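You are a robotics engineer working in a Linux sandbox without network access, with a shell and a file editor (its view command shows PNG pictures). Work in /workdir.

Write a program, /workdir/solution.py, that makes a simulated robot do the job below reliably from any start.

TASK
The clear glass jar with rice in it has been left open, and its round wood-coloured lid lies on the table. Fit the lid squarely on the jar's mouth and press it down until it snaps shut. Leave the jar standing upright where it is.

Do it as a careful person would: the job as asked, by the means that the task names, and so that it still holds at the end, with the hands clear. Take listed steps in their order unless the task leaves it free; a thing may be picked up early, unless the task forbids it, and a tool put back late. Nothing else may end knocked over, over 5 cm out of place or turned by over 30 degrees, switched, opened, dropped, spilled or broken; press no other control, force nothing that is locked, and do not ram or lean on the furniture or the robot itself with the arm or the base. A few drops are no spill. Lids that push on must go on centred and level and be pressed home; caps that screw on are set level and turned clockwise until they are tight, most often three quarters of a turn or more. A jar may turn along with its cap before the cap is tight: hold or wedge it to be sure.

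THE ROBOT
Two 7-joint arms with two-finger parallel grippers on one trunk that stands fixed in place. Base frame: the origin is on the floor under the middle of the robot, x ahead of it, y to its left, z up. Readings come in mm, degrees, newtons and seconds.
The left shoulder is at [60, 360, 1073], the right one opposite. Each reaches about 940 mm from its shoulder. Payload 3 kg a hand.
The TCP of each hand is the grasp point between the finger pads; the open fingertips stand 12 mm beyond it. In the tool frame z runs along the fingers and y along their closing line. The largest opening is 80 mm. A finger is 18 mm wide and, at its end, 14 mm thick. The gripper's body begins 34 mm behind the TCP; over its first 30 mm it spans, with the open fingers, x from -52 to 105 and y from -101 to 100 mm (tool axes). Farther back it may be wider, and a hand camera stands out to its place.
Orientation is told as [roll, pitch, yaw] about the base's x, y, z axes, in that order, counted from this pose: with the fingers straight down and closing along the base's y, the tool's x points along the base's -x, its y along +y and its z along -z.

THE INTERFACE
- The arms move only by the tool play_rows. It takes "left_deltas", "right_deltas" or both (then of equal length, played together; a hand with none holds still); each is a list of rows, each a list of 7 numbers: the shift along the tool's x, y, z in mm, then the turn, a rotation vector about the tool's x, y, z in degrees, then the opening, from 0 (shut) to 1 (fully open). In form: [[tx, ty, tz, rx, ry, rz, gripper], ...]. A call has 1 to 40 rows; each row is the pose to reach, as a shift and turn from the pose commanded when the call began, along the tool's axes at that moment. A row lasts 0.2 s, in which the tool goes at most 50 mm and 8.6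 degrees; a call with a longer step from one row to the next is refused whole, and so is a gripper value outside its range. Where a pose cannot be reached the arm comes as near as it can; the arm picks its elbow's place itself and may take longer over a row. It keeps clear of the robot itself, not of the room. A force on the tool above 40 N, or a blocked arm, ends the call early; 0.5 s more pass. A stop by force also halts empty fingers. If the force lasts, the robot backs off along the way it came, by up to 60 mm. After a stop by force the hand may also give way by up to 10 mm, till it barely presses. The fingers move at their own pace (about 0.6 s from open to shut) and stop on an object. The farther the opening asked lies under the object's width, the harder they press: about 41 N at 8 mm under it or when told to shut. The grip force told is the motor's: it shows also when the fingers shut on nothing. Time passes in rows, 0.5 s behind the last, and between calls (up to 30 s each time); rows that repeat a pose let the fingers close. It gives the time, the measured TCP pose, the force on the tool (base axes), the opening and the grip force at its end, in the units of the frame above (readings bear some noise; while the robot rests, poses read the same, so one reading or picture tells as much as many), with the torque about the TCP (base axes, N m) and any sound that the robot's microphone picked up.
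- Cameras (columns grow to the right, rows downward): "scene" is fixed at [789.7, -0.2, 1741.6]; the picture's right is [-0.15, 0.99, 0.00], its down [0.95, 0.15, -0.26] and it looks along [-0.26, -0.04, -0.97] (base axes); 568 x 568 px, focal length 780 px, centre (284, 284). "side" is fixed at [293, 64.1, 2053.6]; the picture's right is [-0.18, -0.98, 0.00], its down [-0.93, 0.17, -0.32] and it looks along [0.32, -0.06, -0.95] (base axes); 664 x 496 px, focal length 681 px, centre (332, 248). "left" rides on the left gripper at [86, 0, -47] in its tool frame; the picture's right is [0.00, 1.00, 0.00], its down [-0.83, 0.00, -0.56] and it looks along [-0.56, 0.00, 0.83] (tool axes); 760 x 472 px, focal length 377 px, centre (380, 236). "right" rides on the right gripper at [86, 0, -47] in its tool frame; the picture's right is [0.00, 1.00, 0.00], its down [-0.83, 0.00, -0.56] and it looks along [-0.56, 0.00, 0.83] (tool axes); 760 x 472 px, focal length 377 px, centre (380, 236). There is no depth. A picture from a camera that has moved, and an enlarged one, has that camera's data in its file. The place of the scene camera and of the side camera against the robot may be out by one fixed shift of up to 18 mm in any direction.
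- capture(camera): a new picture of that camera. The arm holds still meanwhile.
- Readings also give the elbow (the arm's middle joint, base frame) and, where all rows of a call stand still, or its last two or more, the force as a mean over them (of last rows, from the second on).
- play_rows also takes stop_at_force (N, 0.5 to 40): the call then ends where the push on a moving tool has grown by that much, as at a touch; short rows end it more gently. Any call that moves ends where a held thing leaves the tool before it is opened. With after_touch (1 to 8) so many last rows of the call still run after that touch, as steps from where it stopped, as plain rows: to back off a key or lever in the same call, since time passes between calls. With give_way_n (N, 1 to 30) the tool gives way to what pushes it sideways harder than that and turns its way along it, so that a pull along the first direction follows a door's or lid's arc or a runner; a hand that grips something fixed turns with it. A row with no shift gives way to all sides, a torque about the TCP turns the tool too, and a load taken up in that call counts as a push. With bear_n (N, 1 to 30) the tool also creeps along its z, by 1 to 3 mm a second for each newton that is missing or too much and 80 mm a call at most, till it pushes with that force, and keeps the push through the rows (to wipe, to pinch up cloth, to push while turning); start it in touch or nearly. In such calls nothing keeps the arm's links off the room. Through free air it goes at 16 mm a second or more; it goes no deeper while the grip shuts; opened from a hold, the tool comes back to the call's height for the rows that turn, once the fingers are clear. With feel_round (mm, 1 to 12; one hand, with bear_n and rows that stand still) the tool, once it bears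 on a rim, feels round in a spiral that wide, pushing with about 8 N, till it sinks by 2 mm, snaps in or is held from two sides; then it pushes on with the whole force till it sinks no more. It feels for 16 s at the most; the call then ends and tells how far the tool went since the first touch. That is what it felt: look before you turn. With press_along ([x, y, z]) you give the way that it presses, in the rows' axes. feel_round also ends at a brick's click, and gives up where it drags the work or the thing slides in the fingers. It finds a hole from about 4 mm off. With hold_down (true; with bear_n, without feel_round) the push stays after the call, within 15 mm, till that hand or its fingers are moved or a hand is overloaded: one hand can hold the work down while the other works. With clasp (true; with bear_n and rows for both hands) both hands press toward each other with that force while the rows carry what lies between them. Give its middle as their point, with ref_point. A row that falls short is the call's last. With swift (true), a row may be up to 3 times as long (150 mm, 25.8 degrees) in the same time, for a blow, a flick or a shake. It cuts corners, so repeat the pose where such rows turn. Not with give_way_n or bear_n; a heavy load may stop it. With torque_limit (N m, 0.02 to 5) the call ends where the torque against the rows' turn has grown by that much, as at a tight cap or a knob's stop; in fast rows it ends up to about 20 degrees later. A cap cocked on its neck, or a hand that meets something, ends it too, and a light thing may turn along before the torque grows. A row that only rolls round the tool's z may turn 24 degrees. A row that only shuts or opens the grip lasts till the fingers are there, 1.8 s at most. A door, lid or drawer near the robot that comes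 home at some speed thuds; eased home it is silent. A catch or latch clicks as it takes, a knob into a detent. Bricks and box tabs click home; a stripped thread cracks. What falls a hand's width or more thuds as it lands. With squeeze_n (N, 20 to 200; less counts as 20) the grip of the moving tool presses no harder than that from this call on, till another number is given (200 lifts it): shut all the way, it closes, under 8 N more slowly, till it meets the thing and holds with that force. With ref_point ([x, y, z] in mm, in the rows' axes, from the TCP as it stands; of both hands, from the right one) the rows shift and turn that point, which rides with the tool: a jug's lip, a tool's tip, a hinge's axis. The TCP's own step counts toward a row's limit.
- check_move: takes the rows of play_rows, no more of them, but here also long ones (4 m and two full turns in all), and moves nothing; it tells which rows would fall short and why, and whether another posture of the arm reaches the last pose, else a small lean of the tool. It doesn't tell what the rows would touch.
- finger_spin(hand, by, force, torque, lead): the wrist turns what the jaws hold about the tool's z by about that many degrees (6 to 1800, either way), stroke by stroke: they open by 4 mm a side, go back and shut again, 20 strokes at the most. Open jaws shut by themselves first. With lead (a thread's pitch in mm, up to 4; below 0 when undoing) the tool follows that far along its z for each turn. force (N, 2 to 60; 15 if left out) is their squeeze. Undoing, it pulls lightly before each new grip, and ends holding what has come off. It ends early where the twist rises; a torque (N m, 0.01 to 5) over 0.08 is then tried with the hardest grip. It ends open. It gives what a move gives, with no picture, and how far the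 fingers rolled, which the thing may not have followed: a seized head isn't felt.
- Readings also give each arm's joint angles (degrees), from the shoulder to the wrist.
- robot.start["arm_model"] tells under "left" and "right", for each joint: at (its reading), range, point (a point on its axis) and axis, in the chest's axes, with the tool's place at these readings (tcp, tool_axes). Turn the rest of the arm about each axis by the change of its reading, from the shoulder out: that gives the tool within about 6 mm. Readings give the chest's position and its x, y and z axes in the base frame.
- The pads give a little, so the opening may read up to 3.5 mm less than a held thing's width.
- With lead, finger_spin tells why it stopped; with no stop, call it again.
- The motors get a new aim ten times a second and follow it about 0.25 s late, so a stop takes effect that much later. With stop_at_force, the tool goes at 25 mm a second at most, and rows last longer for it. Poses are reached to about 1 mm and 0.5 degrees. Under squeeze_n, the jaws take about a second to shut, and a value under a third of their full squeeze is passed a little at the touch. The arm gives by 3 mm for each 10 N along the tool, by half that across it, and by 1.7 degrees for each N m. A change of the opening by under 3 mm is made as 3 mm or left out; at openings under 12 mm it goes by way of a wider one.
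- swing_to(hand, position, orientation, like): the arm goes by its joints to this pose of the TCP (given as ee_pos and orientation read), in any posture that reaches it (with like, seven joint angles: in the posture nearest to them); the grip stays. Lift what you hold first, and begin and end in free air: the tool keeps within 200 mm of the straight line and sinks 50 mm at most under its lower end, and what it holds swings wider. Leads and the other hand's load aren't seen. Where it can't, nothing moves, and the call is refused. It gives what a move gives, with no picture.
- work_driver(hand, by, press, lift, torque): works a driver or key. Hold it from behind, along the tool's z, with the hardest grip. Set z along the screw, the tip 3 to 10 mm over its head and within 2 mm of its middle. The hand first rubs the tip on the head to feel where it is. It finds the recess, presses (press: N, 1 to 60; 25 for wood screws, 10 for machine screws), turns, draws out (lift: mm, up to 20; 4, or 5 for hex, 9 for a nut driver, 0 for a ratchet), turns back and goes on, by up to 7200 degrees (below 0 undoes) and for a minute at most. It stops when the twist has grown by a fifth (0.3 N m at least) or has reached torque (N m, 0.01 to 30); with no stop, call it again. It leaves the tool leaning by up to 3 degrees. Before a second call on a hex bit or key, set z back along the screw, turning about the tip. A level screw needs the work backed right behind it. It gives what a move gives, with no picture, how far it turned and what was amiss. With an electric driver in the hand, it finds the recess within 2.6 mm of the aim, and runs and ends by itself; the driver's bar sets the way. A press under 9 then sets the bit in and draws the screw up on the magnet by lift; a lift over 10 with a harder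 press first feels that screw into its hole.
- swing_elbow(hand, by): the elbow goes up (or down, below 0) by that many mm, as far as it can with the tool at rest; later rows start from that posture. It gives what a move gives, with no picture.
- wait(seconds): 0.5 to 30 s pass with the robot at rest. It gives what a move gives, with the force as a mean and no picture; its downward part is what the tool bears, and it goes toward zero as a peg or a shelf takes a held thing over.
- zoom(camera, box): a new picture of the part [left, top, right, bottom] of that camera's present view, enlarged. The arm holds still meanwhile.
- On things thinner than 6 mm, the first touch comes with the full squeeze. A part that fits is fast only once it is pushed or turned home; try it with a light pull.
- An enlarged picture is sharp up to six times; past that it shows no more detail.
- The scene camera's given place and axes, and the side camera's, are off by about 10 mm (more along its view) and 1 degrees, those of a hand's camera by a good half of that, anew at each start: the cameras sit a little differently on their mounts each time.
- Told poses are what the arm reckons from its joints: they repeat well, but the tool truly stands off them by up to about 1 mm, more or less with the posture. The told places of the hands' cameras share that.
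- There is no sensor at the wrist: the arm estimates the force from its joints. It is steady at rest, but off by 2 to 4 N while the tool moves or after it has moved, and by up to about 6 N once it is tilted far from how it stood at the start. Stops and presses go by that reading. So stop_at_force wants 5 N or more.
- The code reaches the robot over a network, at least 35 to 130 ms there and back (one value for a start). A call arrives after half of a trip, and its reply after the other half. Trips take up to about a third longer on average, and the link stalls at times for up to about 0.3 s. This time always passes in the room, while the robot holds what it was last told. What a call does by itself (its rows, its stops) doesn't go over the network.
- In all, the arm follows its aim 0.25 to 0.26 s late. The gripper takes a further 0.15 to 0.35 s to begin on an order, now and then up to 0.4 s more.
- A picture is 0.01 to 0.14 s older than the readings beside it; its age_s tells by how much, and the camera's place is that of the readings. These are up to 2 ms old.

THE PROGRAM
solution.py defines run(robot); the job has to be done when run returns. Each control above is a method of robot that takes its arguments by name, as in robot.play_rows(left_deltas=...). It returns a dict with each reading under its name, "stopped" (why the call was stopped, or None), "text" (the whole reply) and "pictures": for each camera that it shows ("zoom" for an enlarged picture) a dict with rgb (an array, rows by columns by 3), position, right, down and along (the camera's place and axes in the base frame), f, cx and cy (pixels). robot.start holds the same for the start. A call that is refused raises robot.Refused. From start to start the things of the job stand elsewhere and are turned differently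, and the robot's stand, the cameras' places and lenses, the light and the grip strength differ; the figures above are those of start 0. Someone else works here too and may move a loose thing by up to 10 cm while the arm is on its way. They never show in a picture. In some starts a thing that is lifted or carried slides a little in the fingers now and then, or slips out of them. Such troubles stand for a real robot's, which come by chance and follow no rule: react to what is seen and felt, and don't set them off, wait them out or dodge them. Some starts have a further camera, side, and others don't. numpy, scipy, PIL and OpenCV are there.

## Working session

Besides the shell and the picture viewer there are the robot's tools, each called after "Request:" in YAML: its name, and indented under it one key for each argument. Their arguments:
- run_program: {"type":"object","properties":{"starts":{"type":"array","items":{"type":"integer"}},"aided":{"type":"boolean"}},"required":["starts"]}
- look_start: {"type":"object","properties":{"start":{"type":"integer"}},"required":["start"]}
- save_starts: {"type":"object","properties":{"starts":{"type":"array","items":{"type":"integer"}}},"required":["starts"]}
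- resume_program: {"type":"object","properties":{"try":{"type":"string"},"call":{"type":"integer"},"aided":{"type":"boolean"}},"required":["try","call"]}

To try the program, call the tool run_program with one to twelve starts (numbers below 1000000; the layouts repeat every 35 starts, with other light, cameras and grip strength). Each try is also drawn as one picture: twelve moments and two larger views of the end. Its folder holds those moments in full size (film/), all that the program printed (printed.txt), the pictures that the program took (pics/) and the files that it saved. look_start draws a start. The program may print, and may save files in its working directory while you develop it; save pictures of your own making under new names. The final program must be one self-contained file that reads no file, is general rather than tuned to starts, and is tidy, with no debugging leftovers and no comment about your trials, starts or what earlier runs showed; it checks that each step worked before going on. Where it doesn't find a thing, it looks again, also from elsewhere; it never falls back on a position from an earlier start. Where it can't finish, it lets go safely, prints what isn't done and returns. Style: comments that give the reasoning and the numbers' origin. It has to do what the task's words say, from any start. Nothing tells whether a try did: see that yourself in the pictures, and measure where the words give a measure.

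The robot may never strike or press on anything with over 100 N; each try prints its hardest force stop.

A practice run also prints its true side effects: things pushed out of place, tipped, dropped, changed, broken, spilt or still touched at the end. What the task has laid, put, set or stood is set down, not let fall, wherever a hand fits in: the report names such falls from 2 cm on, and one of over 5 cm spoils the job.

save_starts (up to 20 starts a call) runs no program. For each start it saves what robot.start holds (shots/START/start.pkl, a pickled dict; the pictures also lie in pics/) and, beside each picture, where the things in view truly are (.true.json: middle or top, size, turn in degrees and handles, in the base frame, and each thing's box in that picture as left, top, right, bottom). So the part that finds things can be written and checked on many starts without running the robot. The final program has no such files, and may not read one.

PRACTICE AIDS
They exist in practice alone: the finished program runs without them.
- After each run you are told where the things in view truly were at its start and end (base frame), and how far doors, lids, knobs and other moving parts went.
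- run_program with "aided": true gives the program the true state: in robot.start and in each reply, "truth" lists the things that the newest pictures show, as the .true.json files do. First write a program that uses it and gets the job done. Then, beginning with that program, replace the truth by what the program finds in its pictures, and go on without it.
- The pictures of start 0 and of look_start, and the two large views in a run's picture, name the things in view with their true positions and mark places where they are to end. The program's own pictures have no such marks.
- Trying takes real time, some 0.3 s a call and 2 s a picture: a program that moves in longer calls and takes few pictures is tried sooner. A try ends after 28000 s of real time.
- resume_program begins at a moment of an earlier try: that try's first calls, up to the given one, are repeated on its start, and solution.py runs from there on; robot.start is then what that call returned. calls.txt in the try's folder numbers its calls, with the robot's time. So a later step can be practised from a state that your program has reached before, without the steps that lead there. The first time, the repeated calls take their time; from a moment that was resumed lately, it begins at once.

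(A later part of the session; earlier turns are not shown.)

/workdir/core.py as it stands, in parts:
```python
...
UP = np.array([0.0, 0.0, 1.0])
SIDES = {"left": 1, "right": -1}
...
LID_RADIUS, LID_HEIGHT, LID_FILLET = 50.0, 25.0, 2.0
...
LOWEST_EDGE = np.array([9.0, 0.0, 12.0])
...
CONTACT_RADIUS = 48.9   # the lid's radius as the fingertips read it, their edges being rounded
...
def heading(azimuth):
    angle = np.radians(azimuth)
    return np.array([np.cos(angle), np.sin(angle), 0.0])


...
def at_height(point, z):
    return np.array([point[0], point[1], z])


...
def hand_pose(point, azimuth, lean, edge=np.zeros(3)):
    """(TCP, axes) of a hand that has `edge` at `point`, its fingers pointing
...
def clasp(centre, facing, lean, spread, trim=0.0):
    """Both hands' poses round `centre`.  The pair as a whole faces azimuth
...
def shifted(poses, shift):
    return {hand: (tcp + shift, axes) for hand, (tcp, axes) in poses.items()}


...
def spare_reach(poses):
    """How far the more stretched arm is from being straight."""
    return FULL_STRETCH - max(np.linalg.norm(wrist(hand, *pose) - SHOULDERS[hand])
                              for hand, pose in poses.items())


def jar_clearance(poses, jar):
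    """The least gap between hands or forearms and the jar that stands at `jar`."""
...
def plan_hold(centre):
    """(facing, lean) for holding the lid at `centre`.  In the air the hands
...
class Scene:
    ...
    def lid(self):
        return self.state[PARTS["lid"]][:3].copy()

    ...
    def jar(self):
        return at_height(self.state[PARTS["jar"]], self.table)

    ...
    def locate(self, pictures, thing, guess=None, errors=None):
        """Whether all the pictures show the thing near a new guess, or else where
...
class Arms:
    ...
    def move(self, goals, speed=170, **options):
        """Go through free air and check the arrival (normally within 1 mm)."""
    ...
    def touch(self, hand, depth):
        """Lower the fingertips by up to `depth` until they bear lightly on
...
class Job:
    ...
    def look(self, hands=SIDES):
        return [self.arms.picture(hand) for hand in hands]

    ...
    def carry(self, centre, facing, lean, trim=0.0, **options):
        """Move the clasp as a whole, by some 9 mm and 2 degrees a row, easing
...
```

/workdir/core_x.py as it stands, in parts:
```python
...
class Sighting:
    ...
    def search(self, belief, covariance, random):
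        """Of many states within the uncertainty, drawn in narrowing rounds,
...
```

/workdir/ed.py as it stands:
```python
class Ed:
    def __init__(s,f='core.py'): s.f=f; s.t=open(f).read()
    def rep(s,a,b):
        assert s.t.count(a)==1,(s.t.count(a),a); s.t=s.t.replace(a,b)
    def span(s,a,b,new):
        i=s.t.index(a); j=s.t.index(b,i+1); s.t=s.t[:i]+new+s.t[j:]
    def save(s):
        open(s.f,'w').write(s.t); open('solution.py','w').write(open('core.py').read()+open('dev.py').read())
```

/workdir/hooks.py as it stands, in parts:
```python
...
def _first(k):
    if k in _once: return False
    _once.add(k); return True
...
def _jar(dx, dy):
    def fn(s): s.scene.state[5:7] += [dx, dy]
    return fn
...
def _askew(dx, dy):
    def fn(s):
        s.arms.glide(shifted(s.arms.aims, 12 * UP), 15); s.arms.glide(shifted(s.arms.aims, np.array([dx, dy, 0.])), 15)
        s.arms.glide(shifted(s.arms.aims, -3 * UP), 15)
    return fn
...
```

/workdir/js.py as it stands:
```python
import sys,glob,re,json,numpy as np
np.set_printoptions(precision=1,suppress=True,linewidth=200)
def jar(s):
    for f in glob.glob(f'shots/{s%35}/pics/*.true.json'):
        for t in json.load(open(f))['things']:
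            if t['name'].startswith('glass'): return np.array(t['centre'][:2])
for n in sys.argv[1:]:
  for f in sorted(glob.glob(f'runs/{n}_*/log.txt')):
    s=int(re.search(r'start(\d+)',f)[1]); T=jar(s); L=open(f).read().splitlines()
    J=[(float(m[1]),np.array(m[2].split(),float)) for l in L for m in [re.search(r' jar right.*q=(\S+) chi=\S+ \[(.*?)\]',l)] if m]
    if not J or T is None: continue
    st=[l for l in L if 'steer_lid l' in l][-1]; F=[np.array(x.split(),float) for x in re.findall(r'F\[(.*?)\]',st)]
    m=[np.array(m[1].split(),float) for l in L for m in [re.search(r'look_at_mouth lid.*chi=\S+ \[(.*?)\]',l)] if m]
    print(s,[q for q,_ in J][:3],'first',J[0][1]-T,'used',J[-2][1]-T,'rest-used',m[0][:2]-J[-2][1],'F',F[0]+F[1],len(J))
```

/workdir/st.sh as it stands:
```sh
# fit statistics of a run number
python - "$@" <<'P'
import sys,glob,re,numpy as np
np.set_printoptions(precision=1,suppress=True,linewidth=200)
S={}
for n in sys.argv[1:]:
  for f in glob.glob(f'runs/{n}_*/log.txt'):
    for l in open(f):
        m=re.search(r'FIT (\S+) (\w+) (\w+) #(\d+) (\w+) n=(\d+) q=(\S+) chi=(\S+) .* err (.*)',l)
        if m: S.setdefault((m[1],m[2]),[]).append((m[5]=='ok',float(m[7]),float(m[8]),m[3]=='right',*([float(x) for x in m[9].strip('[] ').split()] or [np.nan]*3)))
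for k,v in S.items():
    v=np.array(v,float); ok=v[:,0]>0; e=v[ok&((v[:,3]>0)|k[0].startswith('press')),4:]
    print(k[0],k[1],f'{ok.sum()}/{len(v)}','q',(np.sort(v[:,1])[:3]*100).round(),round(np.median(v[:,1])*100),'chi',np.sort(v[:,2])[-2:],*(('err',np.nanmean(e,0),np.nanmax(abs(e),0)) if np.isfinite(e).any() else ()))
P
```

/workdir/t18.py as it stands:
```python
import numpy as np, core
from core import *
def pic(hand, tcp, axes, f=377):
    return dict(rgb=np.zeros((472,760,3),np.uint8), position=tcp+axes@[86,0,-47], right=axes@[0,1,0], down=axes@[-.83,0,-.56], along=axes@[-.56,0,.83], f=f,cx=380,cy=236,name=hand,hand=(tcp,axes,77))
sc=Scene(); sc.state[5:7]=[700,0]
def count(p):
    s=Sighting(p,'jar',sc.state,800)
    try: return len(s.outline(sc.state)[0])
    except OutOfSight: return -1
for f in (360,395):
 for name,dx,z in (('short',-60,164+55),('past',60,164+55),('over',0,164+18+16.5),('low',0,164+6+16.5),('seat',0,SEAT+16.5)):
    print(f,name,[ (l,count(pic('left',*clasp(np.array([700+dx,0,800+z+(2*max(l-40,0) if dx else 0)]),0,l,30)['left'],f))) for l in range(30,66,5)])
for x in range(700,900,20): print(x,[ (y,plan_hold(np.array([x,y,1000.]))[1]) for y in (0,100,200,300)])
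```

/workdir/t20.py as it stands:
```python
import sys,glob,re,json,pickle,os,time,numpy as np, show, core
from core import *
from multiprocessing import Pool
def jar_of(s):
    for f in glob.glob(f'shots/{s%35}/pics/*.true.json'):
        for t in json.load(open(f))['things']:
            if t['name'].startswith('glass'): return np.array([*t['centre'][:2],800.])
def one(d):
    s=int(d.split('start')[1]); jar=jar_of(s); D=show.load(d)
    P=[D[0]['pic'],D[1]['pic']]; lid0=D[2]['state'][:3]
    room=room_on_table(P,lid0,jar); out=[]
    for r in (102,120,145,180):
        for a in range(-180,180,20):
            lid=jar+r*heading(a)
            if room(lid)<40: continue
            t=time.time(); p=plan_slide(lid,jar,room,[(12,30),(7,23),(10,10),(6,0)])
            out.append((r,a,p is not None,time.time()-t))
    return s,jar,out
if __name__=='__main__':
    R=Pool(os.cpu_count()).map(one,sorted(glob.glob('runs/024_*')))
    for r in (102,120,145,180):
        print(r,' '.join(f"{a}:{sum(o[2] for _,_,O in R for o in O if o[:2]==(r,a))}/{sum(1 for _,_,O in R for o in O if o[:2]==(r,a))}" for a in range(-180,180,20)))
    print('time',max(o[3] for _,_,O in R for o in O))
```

```bash
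cd /workdir && for s in 181 139 137 111 165 177 6 154 183 159 167 169; do echo $s $(grep "LOOK  " runs/035_start$s/log.txt | sed 's/.*lid\[[-0-9]*,[-0-9]*,//; s/ felt.*//'); done; grep -B5 -A2 "carry l.*left the tool" runs/035_start159/log.txt | sed 's/the held thing.*//' | cut -c1-230; for s in 183 177 139; do echo; grep "grip l\|carry l\|see_held" runs/035_start$s/log.txt | head -9| cut -c1-210; done;  tail -7 runs/035_start183/log.txt | cut -c1-250; tail -5 runs/035_start177/log.txt | cut -c1-250
```

```text
181 833]t2 833]t2 832]t2 831]t1 831]t2 831]t2
139 833]t4 833]t5 830]t4 831]t5 830]t6 831]t6
137 832]t3 831]t2 830]t1 830]t2 829]t3 828]t3
111 833]t4 832]t3 832]t3 831]t3 829]t3 828]t1
165 833]t3 833]t2 833]t2 834]t2 833]t1 834]t2
177 832]t1 833]t1 831]t0 829]t1 828]t1 827]t2
6 832]t2 833]t2 833]t2 832]t2 833]t2 832]t2
154 832]t2 831]t3 831]t2 831]t2 831]t2 831]t1
183 833]t6 831]t6 830]t8 831]t6 829]t7 828]t5
159 830]t4 828]t4 826]t5 832]t2 832]t3
167 830]t3 830]t3 830]t2 829]t2 829]t2 827]t2
169 833]t4 833]t4 832]t5 832]t4 831]t3 830]t4
 74.1 lift_to/carry l [ 725.1  -90.5 1035.9] e[-3.4  5.8 -3.3] F[-18.   16.1  -3.1] g78.9/15.9 r [ 768.9 -160.4 1038.9] e[  6.3 -11.6   2.6] F[ 15.  -16.8   0.5] g78.0/13.1 
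 78.3 carry l [ 747.    72.4 1037.9] e[ 2.4 10.6  0.2] F[-0.2 17.5  3.2] g78.9/16.5 r [ 747.2  -10.3 1036.1] e[ 2.6 -9.5 -1.6] F[ -0.6 -19.1  -1.8] g78.0/12.9 
 82.6 carry l [ 725.2  -90.7 1036.6] e[-3.3  5.6 -2.6] F[-16.   18.8   0.4] g78.9/15.9 r [ 768.5 -160.3 1038.9] e[  5.9 -11.5   2.6] F[ 15.5 -16.4  -0.3] g78.6/14.5 
 87.8 lift_to/carry l [725.6 -90.6 840.7] e[-2.9  5.7 -3.5] F[-13.6  17.6   1.8] g79.2/16.9 r [ 769.3 -159.7  844.5] e[  6.7 -10.9   3.2] F[ 13.4 -15.2   0.7] g78.6/14.8 
      LOOK  gla[797,100,882]t0 lid[754,-122,826]t5 felt [ 754.7 -121.6  820.    -3.1   -2.2] table 800.3
 89.8 lift_to/carry l [728.6 -96.3 876.9] e[0. 0. 0.] F[0.  1.8 2.3] g75.9/0.1 r [ 761.6 -148.5  873.8] e[0. 0. 0.] F[-3.3  0.4 -2.7] g73.8/0.1 {'stopped in row 7 (left hand)': '
 90.6 lift_to/carry/catch/grip l [728.1 -96.3 874.9] e[-0.  -0.2 -0.5] F[1.8 2.3 3.4] g75.9/0.0 r [ 761.8 -148.6  875. ] e[-0.4  0.  -0.4] F[-3.1 -0.1 -1.9] g76.8/0.1 
 91.4 lift_to/carry/catch/grip l [728.1 -96.3 875. ] e[-0.  -0.2 -0.4] F[1.8 2.3 3.6] g75.9/0.1 r [ 761.8 -148.5  874.9] e[-0.4  0.1 -0.4] F[-3.1  0.  -1.9] g76.8/0.1 

 56.3 pick_up/grip l [ 691.1 -162.5  824.2] e[-3.9  5.   1.2] F[-19.3  21.8   4.4] g77.6/11.9 r [ 743.  -229.   827.2] e[  8.6 -12.8   4.2] F[ 17.4 -19.2  -0.8] g77.6/14.3 
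 57.0 pick_up/grip l [ 691.4 -162.8  824. ] e[-3.6  4.7 -0.5] F[-19.   20.8   2.9] g77.6/12.4 r [ 742.8 -229.4  825.9] e[  8.4 -13.2   4.4] F[ 19.8 -18.3   0.5] g77.6/14.5 
      FIT pick_up/see_held_lid lid right #13 ok n=2 q=0.83 chi=1.1 [ 724.  -191.1  802.5   -1.4   -2.1] err [0.5 0.2 1. ]
 63.3 lift_to/carry l [ 690.6 -163.  1038.8] e[-4.4  4.5 -0.7] F[-20.4  17.7  -0.4] g78.0/13.2 r [ 741.8 -228.7 1038.9] e[  7.4 -12.5   2.4] F[ 21.5 -16.6  -0.2] g78.8/18.0 
 68.2 carry l [ 716.3    3.4 1038.9] e[ 2.8 10.5  0.9] F[ 0.4 19.5  0.5] g78.8/20.1 r [ 716.2  -79.4 1038.3] e[ 2.7 -9.7  0.3] F[  2.  -18.5  -1.3] g78.8/18.1 
 73.0 carry l [ 691.  -163.  1038.9] e[-4.   4.5 -0.6] F[-20.1  20.3   0.2] g78.8/19.4 r [ 741.6 -228.4 1039. ] e[  7.2 -12.2   2.5] F[ 20.3 -17.7   0.5] g78.4/17.4 
 78.2 lift_to/carry l [ 691.6 -162.9  841. ] e[-3.4  4.6 -3.5] F[-15.6  19.   -1.2] g78.4/18.9 r [ 742.4 -227.6  846.1] e[  8.  -11.4   4.6] F[ 17.6 -17.    1.7] g78.4/17.6 
 83.4 lift_to/carry l [ 690.7 -163.  1037.4] e[-4.3  4.5 -2.1] F[-18.9  17.3  -4.2] g78.4/18.5 r [ 741.3 -228.3 1040.2] e[  6.9 -12.1   3.7] F[ 19.9 -17.    2.4] g78.4/17.3 
 88.7 carry l [ 717.     3.6 1038.2] e[ 3.5 10.7  0.2] F[ 0.3 21.2 -0.1] g77.6/11.0 r [ 716.5  -81.2 1039.4] e[  3.  -11.5   1.4] F[ -0.1 -19.1   0. ] g77.6/11.7 

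 53.1 pick_up/grip l [779.  -65.2 823.8] e[0.3 8.5 0.6] F[-10.9  19.7   3.9] g77.9/7.5 r [ 804.3 -146.4  824.9] e[  6.2 -13.1   1.7] F[ 10.4 -19.9   1.7] g78.3/9.3 
 53.8 pick_up/grip l [779.4 -65.6 823.8] e[0.7 8.1 0. ] F[-10.6  20.1   2.5] g77.9/7.8 r [ 804.7 -146.6  824.8] e[  6.6 -13.3   2.1] F[ 10.1 -20.3   1.9] g78.3/9.4 
      FIT pick_up/see_held_lid lid right #13 ok n=2 q=0.97 chi=0.5 [ 800.  -104.   801.7   -1.    -0.9] err [-0.2 -0.8  0.2]
 60.0 lift_to/carry l [ 779.4  -66.8 1038.7] e[ 0.7  6.9 -0.1] F[-10.2  18.1  -1.7] g79.8/19.9 r [ 803.9 -146.1 1039.4] e[  5.8 -12.8   1.7] F[  9.4 -17.8   0.3] g78.5/10.4 
 64.2 carry l [ 795.5   91.8 1039.1] e[ 4.1 11.   3.4] F[ 3.9 16.   1. ] g78.1/13.6 r [ 787.6    6.5 1035. ] e[  2.9 -10.4  -0.7] F[ -3.2 -17.   -2.4] g78.8/11.6 
 68.3 carry l [ 779.   -66.2 1039.9] e[0.3 7.5 1.1] F[-9.5 20.1 -0.2] g78.5/15.0 r [ 803.8 -145.6 1038.3] e[  5.7 -12.3   0.6] F[  9.3 -16.8   2.7] g79.0/12.6 
 73.5 lift_to/carry l [778.9 -66.1 843.4] e[ 0.2  7.6 -0.4] F[-9.5 17.1  2.1] g78.5/15.5 r [ 803.8 -145.8  843.6] e[  5.7 -12.5   0.9] F[  9.8 -17.5   0.8] g79.0/12.9 
 78.7 lift_to/carry l [ 779.   -66.3 1039.6] e[0.3 7.4 0.8] F[-9.4 17.8 -1.7] g78.5/14.8 r [ 803.6 -145.9 1038. ] e[  5.5 -12.6   0.3] F[  9.3 -18.3   0.2] g79.0/12.3 
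 82.9 carry l [ 795.6   91.9 1038.9] e[ 4.2 11.1  3.2] F[ 5.6 16.2  1.5] g77.9/12.6 r [ 787.6    6.7 1034.5] e[  2.9 -10.2  -1.2] F[ -6.4 -16.6  -1.6] g79.0/13.1 

 52.4 pick_up/grip l [ 657.9 -152.6  823.4] e[-5.4  4.2  0.5] F[-24.4  17.5   3.8] g77.5/10.4 r [ 717.  -213.1  826.7] e[  9.4 -12.    3.8] F[ 21.8 -15.7  -1.4] g77.8/12.1 
 53.2 pick_up/grip l [ 658.  -152.6  823.4] e[-5.3  4.2 -1.1] F[-22.5  17.3   2.2] g77.5/10.0 r [ 717.2 -213.   826.2] e[  9.6 -11.9   5. ] F[ 21.3 -15.8   0.2] g77.8/11.1 
      FIT pick_up/see_held_lid lid right #13 ok n=2 q=0.81 chi=1.6 [ 694.1 -177.3  802.1   -1.9   -1.9] err [-0.3  0.1  0.6]
 59.4 lift_to/carry l [ 657.1 -152.9 1037. ] e[-6.2  3.9 -2.5] F[-23.5  16.8  -2.9] g77.5/10.3 r [ 715.9 -213.6 1039.2] e[  8.3 -12.5   3. ] F[ 25.6 -16.    1.5] g78.1/12.6 
 64.8 carry l [ 687.6   16.7 1038.2] e[ 3.8 10.4  0.3] F[-1.5 20.7 -0.3] g77.7/10.4 r [ 687.6  -68.4 1037.8] e[  3.8 -12.   -0.1] F[  2.5 -19.7  -1.3] g78.0/12.2 
 70.1 carry l [ 657.2 -152.8 1037.6] e[-6.1  4.  -1.9] F[-23.1  20.4  -0.6] g78.5/13.1 r [ 715.7 -213.4 1039.1] e[  8.1 -12.3   2.9] F[ 26.4 -14.9   0. ] g77.8/11.9 
 75.3 lift_to/carry l [ 657.5 -151.8  841.1] e[-5.8  5.  -3.4] F[-20.   18.4  -0.5] g78.5/13.2 r [ 716.3 -212.1  844.9] e[  8.7 -11.    3.7] F[ 21.3 -15.7   1.3] g78.0/11.5 
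 80.5 lift_to/carry l [ 657.3 -152.9 1037. ] e[-6.   3.9 -2.5] F[-24.3  18.5  -2.9] g78.5/13.1 r [ 715.9 -213.4 1038.6] e[  8.3 -12.3   2.4] F[ 25.4 -15.2  -0.4] g78.0/12.9 
 85.8 carry l [ 687.6   16.6 1038.2] e[ 3.8 10.3  0.3] F[-3.3 20.6 -1.1] g78.3/12.7 r [ 687.6  -68.3 1038.5] e[  3.8 -11.9   0.6] F[  1.9 -19.5  -0.7] g77.8/11.4 
      LOOK  gla[705,51,882]t0 lid[723,-191,828]t5 felt [ 724.1 -191.7  821.2   -3.4   -2.9] table 800.6
179.9 withdraw/put_back/carry l [ 691.4 -163.2  841.5] e[-3.6  4.3 -3. ] F[-17.4  19.3  -1.4] g78.0/15.1 r [ 742.6 -228.   845.8] e[  8.2 -11.8   4.3] F[ 16.3 -16.8   1.8] g78.4/17.0 
181.9 withdraw/put_back l [ 692.3 -164.1  828. ] e[-2.7  3.4  3.5] F[-17.5  20.3   8.4] g78.0/15.6 r [ 743.4 -228.8  828.2] e[  9.  -12.6   6.7] F[ 17.9 -19.4   5.9] g78.4/17.3 
185.0 withdraw/let_go l [ 692.4 -164.4  828.4] e[ 0.1 -0.3  0.4] F[-4.2  8.1  1.2] g76.8/7.3 r [ 745.2 -231.2  829.1] e[ 1.8 -2.4  0.9] F[ 3.2 -4.6 -1. ] g76.8/5.9 
185.9 withdraw/let_go l [ 686.4 -159.5  829.8] e[0. 0. 0.] F[0.8 1.6 0.8] g75.3/0.1 r [ 748.1 -237.   828.8] e[0. 0. 0.] F[-0.6 -0.4  0.1] g75.3/0.1 {'stopped in row 3 (left hand)': 'the held thing left the tool; the commanded pose is now the measure
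186.9 withdraw/let_go l [ 681.4 -154.9  828.5] e[-0.3  0.1  0.5] F[0.6 1.9 0.3] g75.3/0.0 r [ 749.5 -241.5  828.4] e[-0.4 -0.3  0.2] F[-0.2 -1.3  0.8] g75.3/0.1 
189.6 withdraw l [ 681.4 -154.9 1080.8] e[-0.3  0.1  0.2] F[ 0.8  1.4 -0.6] g75.3/0.2 r [ 749.8 -241.5 1080.3] e[-0.1 -0.3 -0.3] F[ 0.1 -0.4  0. ] g75.3/0.0 
168.3 withdraw/put_back/carry l [779.1 -66.2 842.8] e[ 0.4  7.5 -1. ] F[-9.  17.9 -0.1] g78.5/14.6 r [ 804.2 -145.6  844.6] e[  6.1 -12.3   1.9] F[ 10.2 -16.5   1.5] g78.8/12.5 
170.3 withdraw/put_back l [779.2 -66.3 828.6] e[0.5 7.4 4.8] F[-11.6  17.2   8.6] g78.3/13.9 r [ 804.5 -145.9  829.3] e[  6.4 -12.6   6.6] F[  5.5 -18.4   8.8] g79.0/12.6 
173.2 withdraw/let_go l [779.6 -63.4 829.1] e[0. 0. 0.] F[ 1.  -0.4  0.5] g75.8/0.0 r [ 807.9 -150.2  829.3] e[0. 0. 0.] F[-1.4  1.5  1. ] g75.8/0.0 {'stopped in row 8 (left hand)': 'the held thing left the tool; the commanded pose is now the measure
174.4 withdraw/let_go l [772.3 -54.4 827.5] e[-0.3 -0.4 -1.1] F[ 0.4 -0.6 -0.6] g75.8/0.1 r [ 805.5 -159.8  829.4] e[-0.7  0.   0.1] F[-0.8  1.5  1. ] g75.8/0.1 
177.2 withdraw l [ 772.6  -54.4 1079.6] e[ 0.  -0.4 -1.2] F[ 1.1 -0.4 -1.2] g75.8/0.2 r [ 805.7 -160.2 1080.1] e[-0.5 -0.4 -0.7] F[-0.2  0.8  0.8] g75.8/0.1 
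```

```bash
cd /workdir && python - <<'E'
from ed import Ed
e=Ed()
e.rep('''SPREAD_TIGHT = 24.0     # 7 mm past the touch; the arms give 0.6 mm/N, so about 12 N
CONTACT_RADIUS''','''# 12 mm past the touch.  The arms give 0.6 mm/N, so that is about 20 N: half of what
# stops the robot, and the squeeze lasts if one arm trails the other by a centimetre.
SPREAD_TIGHT = 19.0
CONTACT_RADIUS''')
e.rep('''by over 10 mm in all
        if it sits well''','''by some 20 mm in all
        if it sits well''')
e.rep("self.arms.aims.items()) < -3","self.arms.aims.items()) < -7")
e.rep("theirs would be 4 mm smaller","theirs would be 6 mm smaller")
e.rep('''def plan_hold(centre):
    """(facing, lean) for holding the lid at `centre`.  In the air the hands
    may lean further, which adds reach; they do so only as far as needed."""
    def merit(option):
        reach = spare_reach(clasp(centre, *option, SPREAD_TIGHT))
''','''def plan_hold(centre, ahead=0.0):
    """(facing, lean) for holding the lid at `centre`, or so far `ahead` of it.  In the
    air the hands may lean further, which adds reach; they do so only as far as needed."""
    def merit(option):
        reach = spare_reach(clasp(centre + ahead * heading(option[0]), *option, SPREAD_TIGHT))
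''')
e.span('''        short, past = (above''','''        pictures = self.look()''','''        short = above - 60 * heading(plan_hold(above, -60)[0])
        # Past it, cameras that lean more than 45 degrees would see too little of the jar.
        ahead = 60 if self.room(short) < LID_RADIUS and plan_hold(above, 60)[1] <= 45 else -60
        facing, lean = plan_hold(above, ahead)
        # The cameras hang 2 mm lower for each further degree of lean, and pass over the jar.
        self.carry(above + ahead * heading(facing) + 2 * max(lean - 40, 0) * UP, facing, lean)
''')
e.rep('''        if (not scene.locate(self.look([watcher]), "lid", [*scene.lid, 0, 0], [2, 2, 2, 2, 2])
                or scene.lid[2] > felt + 1.5 or''','''        # It must not have sprung back; touch and camera agree to about 2 mm.
        if (not scene.locate(self.look([watcher]), "lid", [*scene.lid, 0, 0], [2, 2, 2, 2, 2])
                or scene.lid[2] > felt + 3 or''')
e.span('def plan_fingertips','def plan_slide','''def fingertips_on(lid, hand, azimuth, lean, short):
    """One hand's pose with its fingertips on the lid's top, `short` of the middle."""
    point = lid + LID_HEIGHT * UP - short * heading(azimuth)
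    return {hand: hand_pose(point, azimuth, lean, LOWEST_EDGE)}


def plan_fingertips(places, jar=None, shorts=(0,)):
    """(hand, azimuth, lean, short) in which one hand can set its fingertips on the lid
    at all the places, as upright and central as may be and clear of `jar`; or None."""
    options = []
    for hand, toe_in, lean, short in itertools.product(SIDES, range(-30, 121, 15),
                                                       range(0, 36, 5), shorts):
        how = hand, -SIDES[hand] * toe_in, lean, short
        poses = [fingertips_on(place, *how) for place in places]
        reach = min(map(spare_reach, poses))
        if reach > 10:
            gap = 60 if jar is None else min(jar_clearance(pose, jar) for pose in poses)
            if gap > 12:
                merit = min(reach, 50) + 0.01 * reach + min(gap, 60)
                options.append((merit - 0.5 * lean - 0.1 * abs(toe_in) - short, how))
    return max(options)[1] if options else None


''')
e.rep('''    """(shift, hand, azimuth, lean) of the shortest slide over bare table to a place
    where the lid can be clasped; or None.  The demands on that place, the strictest
    first, are pairs of a margin for plan_pick and a border of bare table."""
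''','''    """The shift and the fingertips' plan of the shortest slide over bare table to a
    place where the lid can be clasped; or None.  The demands on that place, the
    strictest first, are pairs of a margin for plan_pick and a border of bare table."""
    # Fingertips 28 mm short of the middle gain room and reach, and still bear over the plug.
    shorts = (0, 28)
    if plan_fingertips([lid], jar, shorts) is None:
        return None
''')
e.rep('''            how = plan_fingertips([lid + LID_HEIGHT * UP, end + LID_HEIGHT * UP], jar)
            if how:
                return (end - lid, *how)''','''            how = plan_fingertips([lid, end], jar, shorts)
            if how:
                return end - lid, how''')
e.rep('''        shift, hand, azimuth, lean = plan
        on_top = {hand: hand_pose(lid + LID_HEIGHT * UP, azimuth, lean, LOWEST_EDGE)}
''','''        shift, how = plan
        hand, on_top = how[0], fingertips_on(lid, *how)
''')
e.rep('''        how = plan_fingertips([top])
''','''        how = plan_fingertips([scene.lid])
''')
e.rep('''        hand, azimuth, lean = how
''','''        hand, on_top = how[0], fingertips_on(scene.lid, *how)
''')
e.rep('''        arms.move({hand: hand_pose(top + 40 * UP, azimuth, lean, LOWEST_EDGE)})
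        arms.move({hand: hand_pose(top + 10 * UP, azimuth, lean, LOWEST_EDGE)}, 50)
''','''        arms.move(shifted(on_top, 40 * UP))
        arms.move(shifted(on_top, 10 * UP), 50)
''')
e.save()
E
awk 'length>100' core.py; python - <<'E'
import sys; sys.path.insert(0,'/workdir')
import os; os.chdir('/workdir')
from core import *
import t20
for s in range(35):
    j=t20.jar_of(s); a=j+219*UP
    print(s,j[:2],plan_hold(a,-60),plan_hold(j+198*UP),plan_hold(a,60), round(spare_reach(clasp(j+198*UP,*plan_hold(j+198*UP),SPREAD_TIGHT))))
print(plan_fingertips([np.array([797,11,800.])],np.array([705,51,800.]),(0,28)))
E
```

```text
0 [724. 122.] (0, np.float64(30.0)) (0, np.float64(30.0)) (-12, np.float64(40.0)) 68
1 [617. 156.] (0, np.float64(30.0)) (0, np.float64(30.0)) (0, np.float64(30.0)) 140
2 [731. 198.] (0, np.float64(30.0)) (-21, np.float64(35.0)) (-18, np.float64(50.0)) 61
3 [650.  51.] (0, np.float64(30.0)) (0, np.float64(30.0)) (0, np.float64(30.0)) 166
4 [841. 161.] (-15, np.float64(55.0)) (-12, np.float64(65.0)) (-9, np.float64(65.0)) 17
5 [604. 103.] (0, np.float64(30.0)) (0, np.float64(30.0)) (0, np.float64(30.0)) 180
6 [689. 140.] (0, np.float64(30.0)) (0, np.float64(30.0)) (-12, np.float64(30.0)) 89
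7 [708.  62.] (0, np.float64(30.0)) (0, np.float64(30.0)) (-6, np.float64(30.0)) 110
8 [705.  51.] (0, np.float64(30.0)) (0, np.float64(30.0)) (-3, np.float64(30.0)) 117
9 [687.   0.] (0, np.float64(30.0)) (0, np.float64(30.0)) (0, np.float64(30.0)) 153
10 [795.  19.] (0, np.float64(30.0)) (-3, np.float64(35.0)) (0, np.float64(65.0)) 59
11 [651. 180.] (0, np.float64(30.0)) (0, np.float64(30.0)) (-9, np.float64(30.0)) 98
12 [769.  10.] (0, np.float64(30.0)) (0, np.float64(30.0)) (0, np.float64(55.0)) 73
13 [625.  58.] (0, np.float64(30.0)) (0, np.float64(30.0)) (0, np.float64(30.0)) 185
14 [705. 161.] (0, np.float64(30.0)) (0, np.float64(30.0)) (-18, np.float64(35.0)) 65
15 [766. 146.] (0, np.float64(30.0)) (-21, np.float64(35.0)) (-12, np.float64(50.0)) 61
16 [801.  33.] (0, np.float64(30.0)) (-3, np.float64(40.0)) (-3, np.float64(65.0)) 59
17 [782. 149.] (-9, np.float64(30.0)) (-15, np.float64(45.0)) (-9, np.float64(65.0)) 58
18 [654. 173.] (0, np.float64(30.0)) (0, np.float64(30.0)) (-6, np.float64(30.0)) 100
19 [797. 100.] (0, np.float64(30.0)) (-12, np.float64(40.0)) (-6, np.float64(65.0)) 53
20 [735. -13.] (0, np.float64(30.0)) (0, np.float64(30.0)) (0, np.float64(40.0)) 104
21 [734. 213.] (-3, np.float64(30.0)) (-21, np.float64(40.0)) (-21, np.float64(45.0)) 60
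22 [647. 111.] (0, np.float64(30.0)) (0, np.float64(30.0)) (0, np.float64(30.0)) 140
23 [694. 214.] (0, np.float64(30.0)) (-15, np.float64(30.0)) (-27, np.float64(35.0)) 62
24 [758.  50.] (0, np.float64(30.0)) (0, np.float64(30.0)) (-3, np.float64(55.0)) 69
25 [648.  72.] (0, np.float64(30.0)) (0, np.float64(30.0)) (0, np.float64(30.0)) 158
26 [784.  59.] (0, np.float64(30.0)) (-9, np.float64(30.0)) (-3, np.float64(60.0)) 58
27 [689. 164.] (0, np.float64(30.0)) (0, np.float64(30.0)) (-18, np.float64(30.0)) 77
28 [713.  41.] (0, np.float64(30.0)) (0, np.float64(30.0)) (-3, np.float64(30.0)) 114
29 [728. 149.] (0, np.float64(30.0)) (-6, np.float64(30.0)) (-15, np.float64(45.0)) 61
30 [663.  96.] (0, np.float64(30.0)) (0, np.float64(30.0)) (0, np.float64(30.0)) 134
31 [722. 222.] (0, np.float64(30.0)) (-36, np.float64(35.0)) (-24, np.float64(40.0)) 60
32 [806.  30.] (0, np.float64(30.0)) (-3, np.float64(45.0)) (-3, np.float64(65.0)) 62
33 [795. 128.] (-9, np.float64(30.0)) (-12, np.float64(50.0)) (-9, np.float64(60.0)) 59
34 [738.  37.] (0, np.float64(30.0)) (0, np.float64(30.0)) (-3, np.float64(40.0)) 93
('right', 90, 35, 28)
```

```bash
cd /workdir && python - <<'E'
from ed import Ed
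e=Ed()
e.span('''        # Past it, cameras''','''        facing, lean = plan_hold(above, ahead)''','''        stops = ([60] if self.room(short) < LID_RADIUS else []) + [-60, -75]
        # Cameras that lean by more than 45 degrees would see too little of the jar.
        ahead = next((stop for stop in stops if plan_hold(above, stop)[1] <= 45), -90)
''')
e.rep('"""Stop 60 mm short of the jar or past it, whichever keeps the lid over\n','"""Stop some 60 mm short of the jar or past it, whichever keeps the lid over\n')
e.save()
E
sed -i "s/for f in (360,395):/for f in (377,):/; s/('past',60,164+55),/('past',60,164+55),('75',-75,219),('90',-90,219),/; /^for x in range/d" t18.py; echo "print([plan_hold(np.array([841,161,1019.]),a) for a in (-60,-75,-90)])" >> t18.py; python t18.py
```

```text
377 short [(30, 108), (35, 105), (40, 95), (45, 75), (50, 51), (55, -1), (60, -1), (65, -1)]
377 past [(30, 97), (35, 89), (40, 77), (45, 54), (50, -1), (55, -1), (60, -1), (65, -1)]
377 75 [(30, 108), (35, 105), (40, 95), (45, 78), (50, 55), (55, -1), (60, -1), (65, -1)]
377 90 [(30, 108), (35, 105), (40, 96), (45, 82), (50, 54), (55, -1), (60, -1), (65, -1)]
377 over [(30, 108), (35, 108), (40, 106), (45, 92), (50, 82), (55, 72), (60, 64), (65, 60)]
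377 low [(30, 108), (35, 108), (40, 108), (45, 104), (50, 94), (55, 84), (60, 76), (65, 72)]
377 seat [(30, 108), (35, 108), (40, 108), (45, 108), (50, 108), (55, 98), (60, 92), (65, 84)]
[(-15, np.float64(55.0)), (-15, np.float64(50.0)), (-9, np.float64(45.0))]
```

Request:
resume_program:
  try: "027_start183"
  call: 38
  aided: true

```text
start 183: the program ran to its end; ended at 169 s after 39 calls; force stops 0; side effects: none; picture: runs/036_start183/film.png
truly, at the start (base frame, mm): glass storage jar middle [705.0, 51.0, 882.0], turned -120.0 degrees; lid middle [800.0, -120.0, 813.0], turned -90.0 degrees
truly, at the end (base frame, mm): glass storage jar middle [705.0, 51.0, 882.0], turned -120.0 degrees; lid middle [826.0, 136.0, 813.0], turned 120.0 degrees
Setback: the lid lies where the hands can't get at it.
Setback: the lid lies where the hands can't get at it.
Setback: the lid lies where the hands can't get at it.
Setback: the lid lies where the hands can't get at it.
Setback: the lid lies where the hands can't get at it.
Setback: the lid lies where the hands can't get at it.
Setback: the lid lies where the hands can't get at it.
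Setback: the lid lies where the hands can't get at it.
Setback: the lid lies where the hands can't get at it.
Setback: the lid lies where the hands can't get at it.
Setback: the lid lies where the hands can't get at it.
Setback: the lid lies where the hands can't get at it.
Not done: the jar is not shut.
```

Request:
run_program:
  starts: [179,161,181,139,137,156,165,177,183,159,171,173]
  aided: true

```text
start 179: the program ran to its end; ended at 105 s after 72 calls; force stops 0; side effects: none; picture: runs/037_start179/film.png
truly, at the start (base frame, mm): glass storage jar middle [841.0, 161.0, 882.0], turned -68.0 degrees
truly, at the end (base frame, mm): glass storage jar middle [841.0, 161.0, 882.0], turned -68.0 degrees; lid middle [841.0, 161.0, 968.0], turned -112.0 degrees
The lid has snapped shut on the jar.

start 161: the program ran to its end; ended at 83 s after 60 calls; force stops 0; side effects: none; picture: runs/037_start161/film.png
truly, at the start (base frame, mm): glass storage jar middle [734.0, 213.0, 882.0], turned 108.0 degrees; lid middle [800.0, -120.0, 813.0], turned -90.0 degrees
truly, at the end (base frame, mm): glass storage jar middle [734.0, 213.0, 882.0], turned 107.0 degrees; lid middle [734.0, 213.0, 968.0], turned -131.0 degrees
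The lid has snapped shut on the jar.

start 181: the program ran to its end; ended at 81 s after 59 calls; force stops 0; side effects: none; picture: runs/037_start181/film.png
truly, at the start (base frame, mm): glass storage jar middle [689.0, 140.0, 882.0], turned 19.0 degrees; lid middle [700.0, -120.0, 813.0], turned -90.0 degrees
truly, at the end (base frame, mm): glass storage jar middle [689.0, 140.0, 882.0], turned 19.0 degrees; lid middle [689.0, 140.0, 968.0], turned -110.0 degrees
The lid has snapped shut on the jar.

start 139: the program ran to its end; ended at 100 s after 70 calls; force stops 0; side effects: none; picture: runs/037_start139/film.png
truly, at the start (base frame, mm): glass storage jar middle [738.0, 37.0, 882.0], turned -134.0 degrees
truly, at the end (base frame, mm): glass storage jar middle [738.0, 37.0, 882.0], turned -134.0 degrees; lid middle [738.0, 37.0, 968.0], turned -136.0 degrees
The lid has snapped shut on the jar.

start 137: the program ran to its end; ended at 110 s after 71 calls; force stops 0; side effects: none; picture: runs/037_start137/film.png
truly, at the start (base frame, mm): glass storage jar middle [806.0, 30.0, 882.0], turned 10.0 degrees; lid middle [750.0, -170.0, 813.0], turned -90.0 degrees
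truly, at the end (base frame, mm): glass storage jar middle [806.0, 30.0, 882.0], turned 10.0 degrees; lid middle [806.0, 30.0, 968.0], turned -117.0 degrees
The lid has snapped shut on the jar.

start 156: the program ran to its end; ended at 100 s after 72 calls; force stops 0; side effects: none; picture: runs/037_start156/film.png
truly, at the start (base frame, mm): glass storage jar middle [801.0, 33.0, 882.0], turned -32.0 degrees; lid middle [750.0, -170.0, 813.0], turned -90.0 degrees
truly, at the end (base frame, mm): glass storage jar middle [801.0, 33.0, 882.0], turned -32.0 degrees; lid middle [801.0, 33.0, 968.0], turned -128.0 degrees
The lid has snapped shut on the jar.

start 165: the program ran to its end; ended at 78 s after 58 calls; force stops 0; side effects: none; picture: runs/037_start165/film.png
truly, at the start (base frame, mm): glass storage jar middle [648.0, 72.0, 882.0], turned -173.0 degrees; lid middle [700.0, -170.0, 813.0], turned -90.0 degrees
truly, at the end (base frame, mm): glass storage jar middle [648.0, 72.0, 882.0], turned -173.0 degrees; lid middle [648.0, 72.0, 968.0], turned -129.0 degrees
The lid has snapped shut on the jar.

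start 177: the program ran to its end; ended at 105 s after 71 calls; force stops 0; side effects: none; picture: runs/037_start177/film.png
truly, at the start (base frame, mm): glass storage jar middle [731.0, 198.0, 882.0], turned 104.0 degrees; lid middle [800.0, -120.0, 813.0], turned -90.0 degrees
truly, at the end (base frame, mm): glass storage jar middle [731.0, 198.0, 882.0], turned 104.0 degrees; lid middle [731.0, 198.0, 968.0], turned -121.0 degrees
The lid has snapped shut on the jar.

start 183: the program ran to its end; ended at 110 s after 71 calls; force stops 0; side effects: none; picture: runs/037_start183/film.png
truly, at the start (base frame, mm): glass storage jar middle [705.0, 51.0, 882.0], turned -120.0 degrees; lid middle [800.0, -120.0, 813.0], turned -90.0 degrees
truly, at the end (base frame, mm): glass storage jar middle [705.0, 51.0, 882.0], turned -120.0 degrees; lid middle [705.0, 51.0, 968.0], turned -114.0 degrees
truly, parts that move: left soft finger tip turns from 0 (shut) to 40 (open) degrees: -0 at the start, -0 to -0 on the way, -0 at the end; left soft finger upper link turns from 0 (shut) to 40 (open) degrees: -0.1 at the start, -0.1 to -0.1 on the way, -0.1 at the end
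The lid has snapped shut on the jar.

start 159: the program ran to its end; ended at 85 s after 60 calls; force stops 0; side effects: none; picture: runs/037_start159/film.png
truly, at the start (base frame, mm): glass storage jar middle [797.0, 100.0, 882.0], turned 59.0 degrees; lid middle [750.0, -120.0, 813.0], turned -90.0 degrees
truly, at the end (base frame, mm): glass storage jar middle [797.0, 100.0, 882.0], turned 59.0 degrees; lid middle [798.0, 100.0, 968.0], turned -133.0 degrees
The lid has snapped shut on the jar.

start 171: the program ran to its end; ended at 105 s after 70 calls; force stops 0; side effects: none; picture: runs/037_start171/film.png
truly, at the start (base frame, mm): glass storage jar middle [722.0, 222.0, 882.0], turned -21.0 degrees
truly, at the end (base frame, mm): glass storage jar middle [722.0, 222.0, 882.0], turned -21.0 degrees; lid middle [722.0, 222.0, 967.0], turned -143.0 degrees
The lid has snapped shut on the jar.

start 173: the program ran to its end; ended at 82 s after 60 calls; force stops 0; side effects: none; picture: runs/037_start173/film.png
truly, at the start (base frame, mm): glass storage jar middle [795.0, 128.0, 882.0], turned -159.0 degrees; lid middle [750.0, -170.0, 813.0], turned -90.0 degrees
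truly, at the end (base frame, mm): glass storage jar middle [795.0, 128.0, 882.0], turned -159.0 degrees; lid middle [795.0, 128.0, 968.0], turned -126.0 degrees
The lid has snapped shut on the jar.
```

```bash
cd /workdir && bash st.sh 037; python js.py 037; python - <<'E'
import glob,re,numpy as np
for f in sorted(glob.glob('/workdir/runs/037_*/log.txt')):
    L=open(f).read().splitlines()
    F=[np.linalg.norm(np.array(x.split(),float)) for l in L if re.search('(grip|carry|steer_lid) l',l) for x in re.findall(r'F\[(.*?)\]',l)]
    T=[re.search(r'lid\[.*?\]t(\d+)',l)[1] for l in L if 'LOOK put_on' in l]
    lg=[np.sum([np.array(x.split(),float) for x in re.findall(r'F\[(.*?)\]',l)],0).round(0).tolist() for l in L if 'let_go l' in l][0]
    print(f[-16:-8],'F',round(min(F)),round(max(F)),'tilts',T,lg)
E
grep "put_on" runs/037_start179/log.txt | cut -c1-220 | uniq | head -40
```

```text
survey/find_lid lid 19/19 q [70. 77. 78.] 82 chi [2.5 2.7] err [ 2.4  0.8 -0.9] [ 9.7 10.   7. ]
pick_up/check_lid lid 48/48 q [73. 76. 78.] 89 chi [2.7 3.9] err [ 0.7 -0.  -0.3] [3.1 2.6 4.7]
pick_up/see_held_lid lid 12/12 q [77. 78. 83.] 88 chi [1.3 1.4] err [ 0.2 -0.4  0.3] [1.  1.1 1.3]
put_on_jar/bring_to_jar/see_held_lid lid 12/12 q [80. 86. 88.] 91 chi [1.3 1.4] err [-0.1 -0.4  0.4] [0.9 1.2 1.4]
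put_on_jar/bring_to_jar jar 24/24 q [83. 83. 83.] 84 chi [3.6 3.6] err [-0.1 -0.7  0.5] [1.6 1.7 1.3]
put_on_jar/set_in/see_held_lid lid 36/36 q [84. 86. 86.] 92 chi [1.4 1.6] err [ 0.1 -0.2  0.3] [0.9 1.3 1.6]
put_on_jar/set_in jar 49/49 q [69. 69. 69.] 93 chi [3.  4.1] err [ 0.  -0.5  0.6] [1.  2.  1.3]
lies_square/look_at_mouth lid 12/12 q [88. 89. 90.] 92 chi [1. 1.] err [ 0.2 -0.2  0.6] [1.  1.2 1.3]
press/check_lid lid 12/12 q [79. 81. 84.] 89 chi [1.1 1.1] err [ 0.2 -0.2  0.7] [1.1 0.9 1.3]
press lid 12/12 q [73. 77. 87.] 90 chi [1.  1.2] err [-0.  -0.8  1. ] [1.1 2.3 1.8]
slide_if_needed/check_lid lid 7/7 q [82. 86. 86.] 86 chi [2.1 3. ] err [1.7 2.6 0.9] [3.7 8.3 6.4]
137 [0.96, 0.93, 0.95] first [ 0.7 -1.6] used [ 0.3 -0.6] rest-used [0.3 0.7] F [-2.   0.1  0. ] 4
139 [0.94, 0.98, 0.99] first [0.2 0.5] used [0.4 0.3] rest-used [ 0.2 -0.2] F [ 2.8  4.1 -0.9] 4
156 [0.97, 0.98, 0.98] first [-0.6 -0.4] used [-0.3 -0.4] rest-used [-0.2 -0.4] F [-2.2  1.9  5.5] 4
159 [0.95, 0.96, 0.95] first [-0.3 -0.2] used [-0.3 -0.2] rest-used [1.  0.1] F [-1.4  0.   3.4] 4
161 [0.84, 0.84, 0.84] first [ 0.5 -0.9] used [ 0.3 -0.6] rest-used [0.4 0.8] F [0.8 1.7 1.7] 8
165 [0.84, 0.84, 0.84] first [ 0.4 -0.3] used [0.3 0.1] rest-used [ 0.7 -0.5] F [ 1.  -0.6 -0.8] 8
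171 [0.83, 0.83, 0.83] first [-1.6 -1.7] used [-0.8 -0.5] rest-used [1.3 1.1] F [-1.2 -0.5  1.7] 8
173 [0.98, 0.93, 0.95] first [ 0.  -0.8] used [ 0.1 -0.8] rest-used [0.2 0.1] F [-1.3  0.3  1.3] 4
177 [0.87, 0.98, 0.97] first [0.5 0.1] used [ 0.5 -0.2] rest-used [-0.2  0.3] F [-0.8 -2.6  3.8] 4
179 [0.94, 0.85, 0.87] first [0.4 0.3] used [ 0.2 -0.1] rest-used [-0.1 -0.6] F [ 4.8  1.9 -1.1] 5
181 [0.95, 1.0, 0.99] first [-0.6 -0.4] used [-0.5 -0.4] rest-used [0.3 0.1] F [1.1 0.  0.6] 4
183 [0.91, 0.76, 0.76] first [ 0.5 -0.2] used [-0.5 -2. ] rest-used [1.5 0.8] F [2.2 3.8 1.7] 16
start137 F 14 26 tilts ['3', '2', '0', '0'] [-4.0, 0.0, -1.0]
start139 F 16 28 tilts ['1', '1', '1', '0'] [1.0, 2.0, -2.0]
start156 F 13 25 tilts ['2', '1', '0', '0'] [-3.0, 3.0, 6.0]
start159 F 15 26 tilts ['2', '2', '0', '0'] [-4.0, -2.0, -1.0]
start161 F 21 23 tilts ['5', '7', '1', '0'] [1.0, -3.0, 1.0]
start165 F 18 25 tilts ['2', '3', '0', '0'] [-0.0, -1.0, -4.0]
start171 F 19 23 tilts ['1', '5', '0', '0'] [-2.0, 1.0, 3.0]
start173 F 17 24 tilts ['3', '3', '0', '0'] [-3.0, -0.0, 1.0]
start177 F 17 21 tilts ['4', '6', '0', '0'] [-1.0, -3.0, 1.0]
start179 F 15 21 tilts ['3', '1', '1', '0'] [3.0, 2.0, -2.0]
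start181 F 18 22 tilts ['2', '1', '1', '0'] [1.0, -2.0, 1.0]
start183 F 16 26 tilts ['2', '1', '0', '0'] [0.0, 3.0, -1.0]
 56.5 put_on_jar/bring_to_jar/lift_to/carry l [ 773.3  -68.6 1024.2] e[ 0.4  6.6 -2.6] F[-8.9 17.4 -2.6] g78.7/8.3 r [ 797.6 -148.5 1025.3] e[  4.7 -11.9   0.9] F[ 10.5 -16.2  -0.2] g78.7/8.4 
 64.0 put_on_jar/bring_to_jar/carry l [ 770.2  234.6 1033.4] e[ 4.7 11.5  1.6] F[12.1 16.7 -1.1] g79.0/9.3 r [ 744.9  153.5 1030.7] e[-0.  -6.2 -1.1] F[-10.6 -16.3  -1.7] g79.6/10.4 
      LOOK put_on_jar/bring_to_jar gla[841,161,882]t0 lid[765,191,1026]t3 felt [ 765.6  192.2 1013.3    2.5   -0.8] table 800.7
      FIT put_on_jar/bring_to_jar/see_held_lid lid right #15 ok n=2 q=0.88 chi=1.0 [ 765.7  192.2 1014.4    3.3   -0.4] err [0.6 0.5 0.9]
      FIT put_on_jar/bring_to_jar jar right #15 ok n=2 q=0.94 chi=1.0 [841.4 161.3] err [0.4 0.3 0.7]
 68.0 put_on_jar/set_in/carry l [845.7 206.4 996.5] e[ 3.1 11.4  0.4] F[12.2 16.9 -1. ] g79.7/11.2 r [829.3 123.8 995.7] e[ 0.5 -6.3 -0.4] F[ -7.8 -14.   -1.9] g79.9/11.9 
      LOOK put_on_jar/set_in gla[841,161,882]t0 lid[845,164,995]t1 felt [845.3 163.7 982.6   0.7  -0.3] table 800.7
      FIT put_on_jar/set_in/see_held_lid lid right #17 ok n=2 q=0.87 chi=1.0 [845.4 163.9 983.3   1.3  -0.1] err [ 0.3 -0.4  0.8]
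      FIT put_on_jar/set_in jar right #17 ok n=2 q=0.85 chi=0.9 [841.3 161. ] err [ 0.3 -0.   0.7]
      FIT put_on_jar/set_in jar right #17 ok n=2 q=0.87 chi=0.9 [841.2 161. ] err [ 0.2 -0.   0.7]
 70.5 put_on_jar/set_in/steer_lid l [841.7 203.5 983.8] e[ 3.2 11.1  0.9] F[11.7 17.2 -1.6] g79.7/11.0 r [825.6 121.4 983.9] e[ 0.9 -6.1 -0.5] F[ -9.5 -12.2   0. ] g79.7/12.4 
      LOOK put_on_jar/set_in gla[841,161,882]t0 lid[841,161,983]t1 felt [841.5 161.1 970.4   0.4  -0.3] table 800.7
      FIT put_on_jar/set_in/see_held_lid lid right #19 ok n=2 q=0.84 chi=0.9 [841.6 161.3 971.3   0.9  -0.1] err [0.6 0.1 0.8]
      FIT put_on_jar/set_in jar right #19 ok n=2 q=0.90 chi=1.1 [841.2 160.9] err [ 0.2 -0.1  0.7]
 73.1 put_on_jar/set_in/steer_lid l [841.4 203.3 968.2] e[ 3.3 11.1  0.7] F[11.3 15.3 -0.9] g79.6/10.7 r [825.6 120.9 970.1] e[ 1.3 -6.5  0.1] F[ -6.5 -13.4  -0.2] g79.7/11.1 
      LOOK put_on_jar/set_in gla[841,161,882]t0 lid[841,161,968]t0 felt [841.2 160.3 955.7  -0.9   0.1] table 800.7
      FIT put_on_jar/set_in/see_held_lid lid right #21 ok n=2 q=0.88 chi=0.7 [841.3 160.5 956.4  -0.1   0.3] err [ 0.4 -0.5  0.9]
      FIT put_on_jar/set_in jar right #21 ok n=2 q=0.87 chi=0.8 [841.2 160.7] err [ 0.2 -0.3  0.7]
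 75.7 put_on_jar/set_in/let_go l [841.6 206.5 968.4] e[0.2 3.2 0.2] F[ 6.5  5.9 -1.5] g77.2/3.5 r [825.6 119.8 970.3] e[ 0.  -1.1  0.2] F[-3.3 -3.6 -1. ] g77.0/3.3 
 76.6 put_on_jar/set_in/let_go l [840.6 211.2 968.5] e[0. 0. 0.] F[ 2.1  2.3 -1.7] g76.0/0.0 r [822.8 113.5 970.8] e[0. 0. 0.] F[ 1.2  0.1 -0.2] g76.0/0.0 {'stopped in row 3 (left hand)': 'the held thing left the tool; t
 77.5 put_on_jar/set_in/let_go l [841.4 217.2 967.6] e[-0.1 -0.1 -0.6] F[ 1.6  1.8 -1. ] g76.0/0.1 r [820.3 107.9 970.1] e[-0.1 -0.   0. ] F[ 1.9  0.7 -0.8] g76.0/0.1 
```

```bash
cd /workdir && cat > h.py <<'E'
def _near(r, a):
    global plan_slide
    f0 = plan_slide; p0 = plan_pick
    def pp(*x, **k):
        return p0(*x, **k) if 'near' in _once else None
    globals()['plan_pick'] = pp
    def f(lid, jar, room, demands):
        if _first('near'):
            for aa in range(a, -95, -5):
                end = at_height(jar + r * heading(aa), lid[2]); how = plan_fingertips([lid, end], jar, (0, 28))
                if how: break
            print('HOOK slide to', end.round(), aa, how)
            return end - lid, how
        p = f0(lid, jar, room, demands); print('plan', lid.round(), p); return p
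    plan_slide = f
_HOOKS = {
 (705,51): [(_near,106,-30)],     # 183
 (648,72): [(_near,106,-25)],     # 165
 (784,59): [(_near,106,-50)],     # 166
 (795,19): [(_near,190,-68)],     # 185
 (689,140): [(_before,'let_go',_askew(9,4))],     # 181
 (654,173): [(_after,'pick_up',_jar(30,-70))],     # 158
 (651,180): [(_after,'grip',_fail),(_after,'steer_lid',_fail)],     # 151
 (797,100): [(_before,'let_go',_askew(-5,-8))],     # 159
}
E
cat core.py dev.py hooks.py h.py > solution.py
```

```text
(no output)
```

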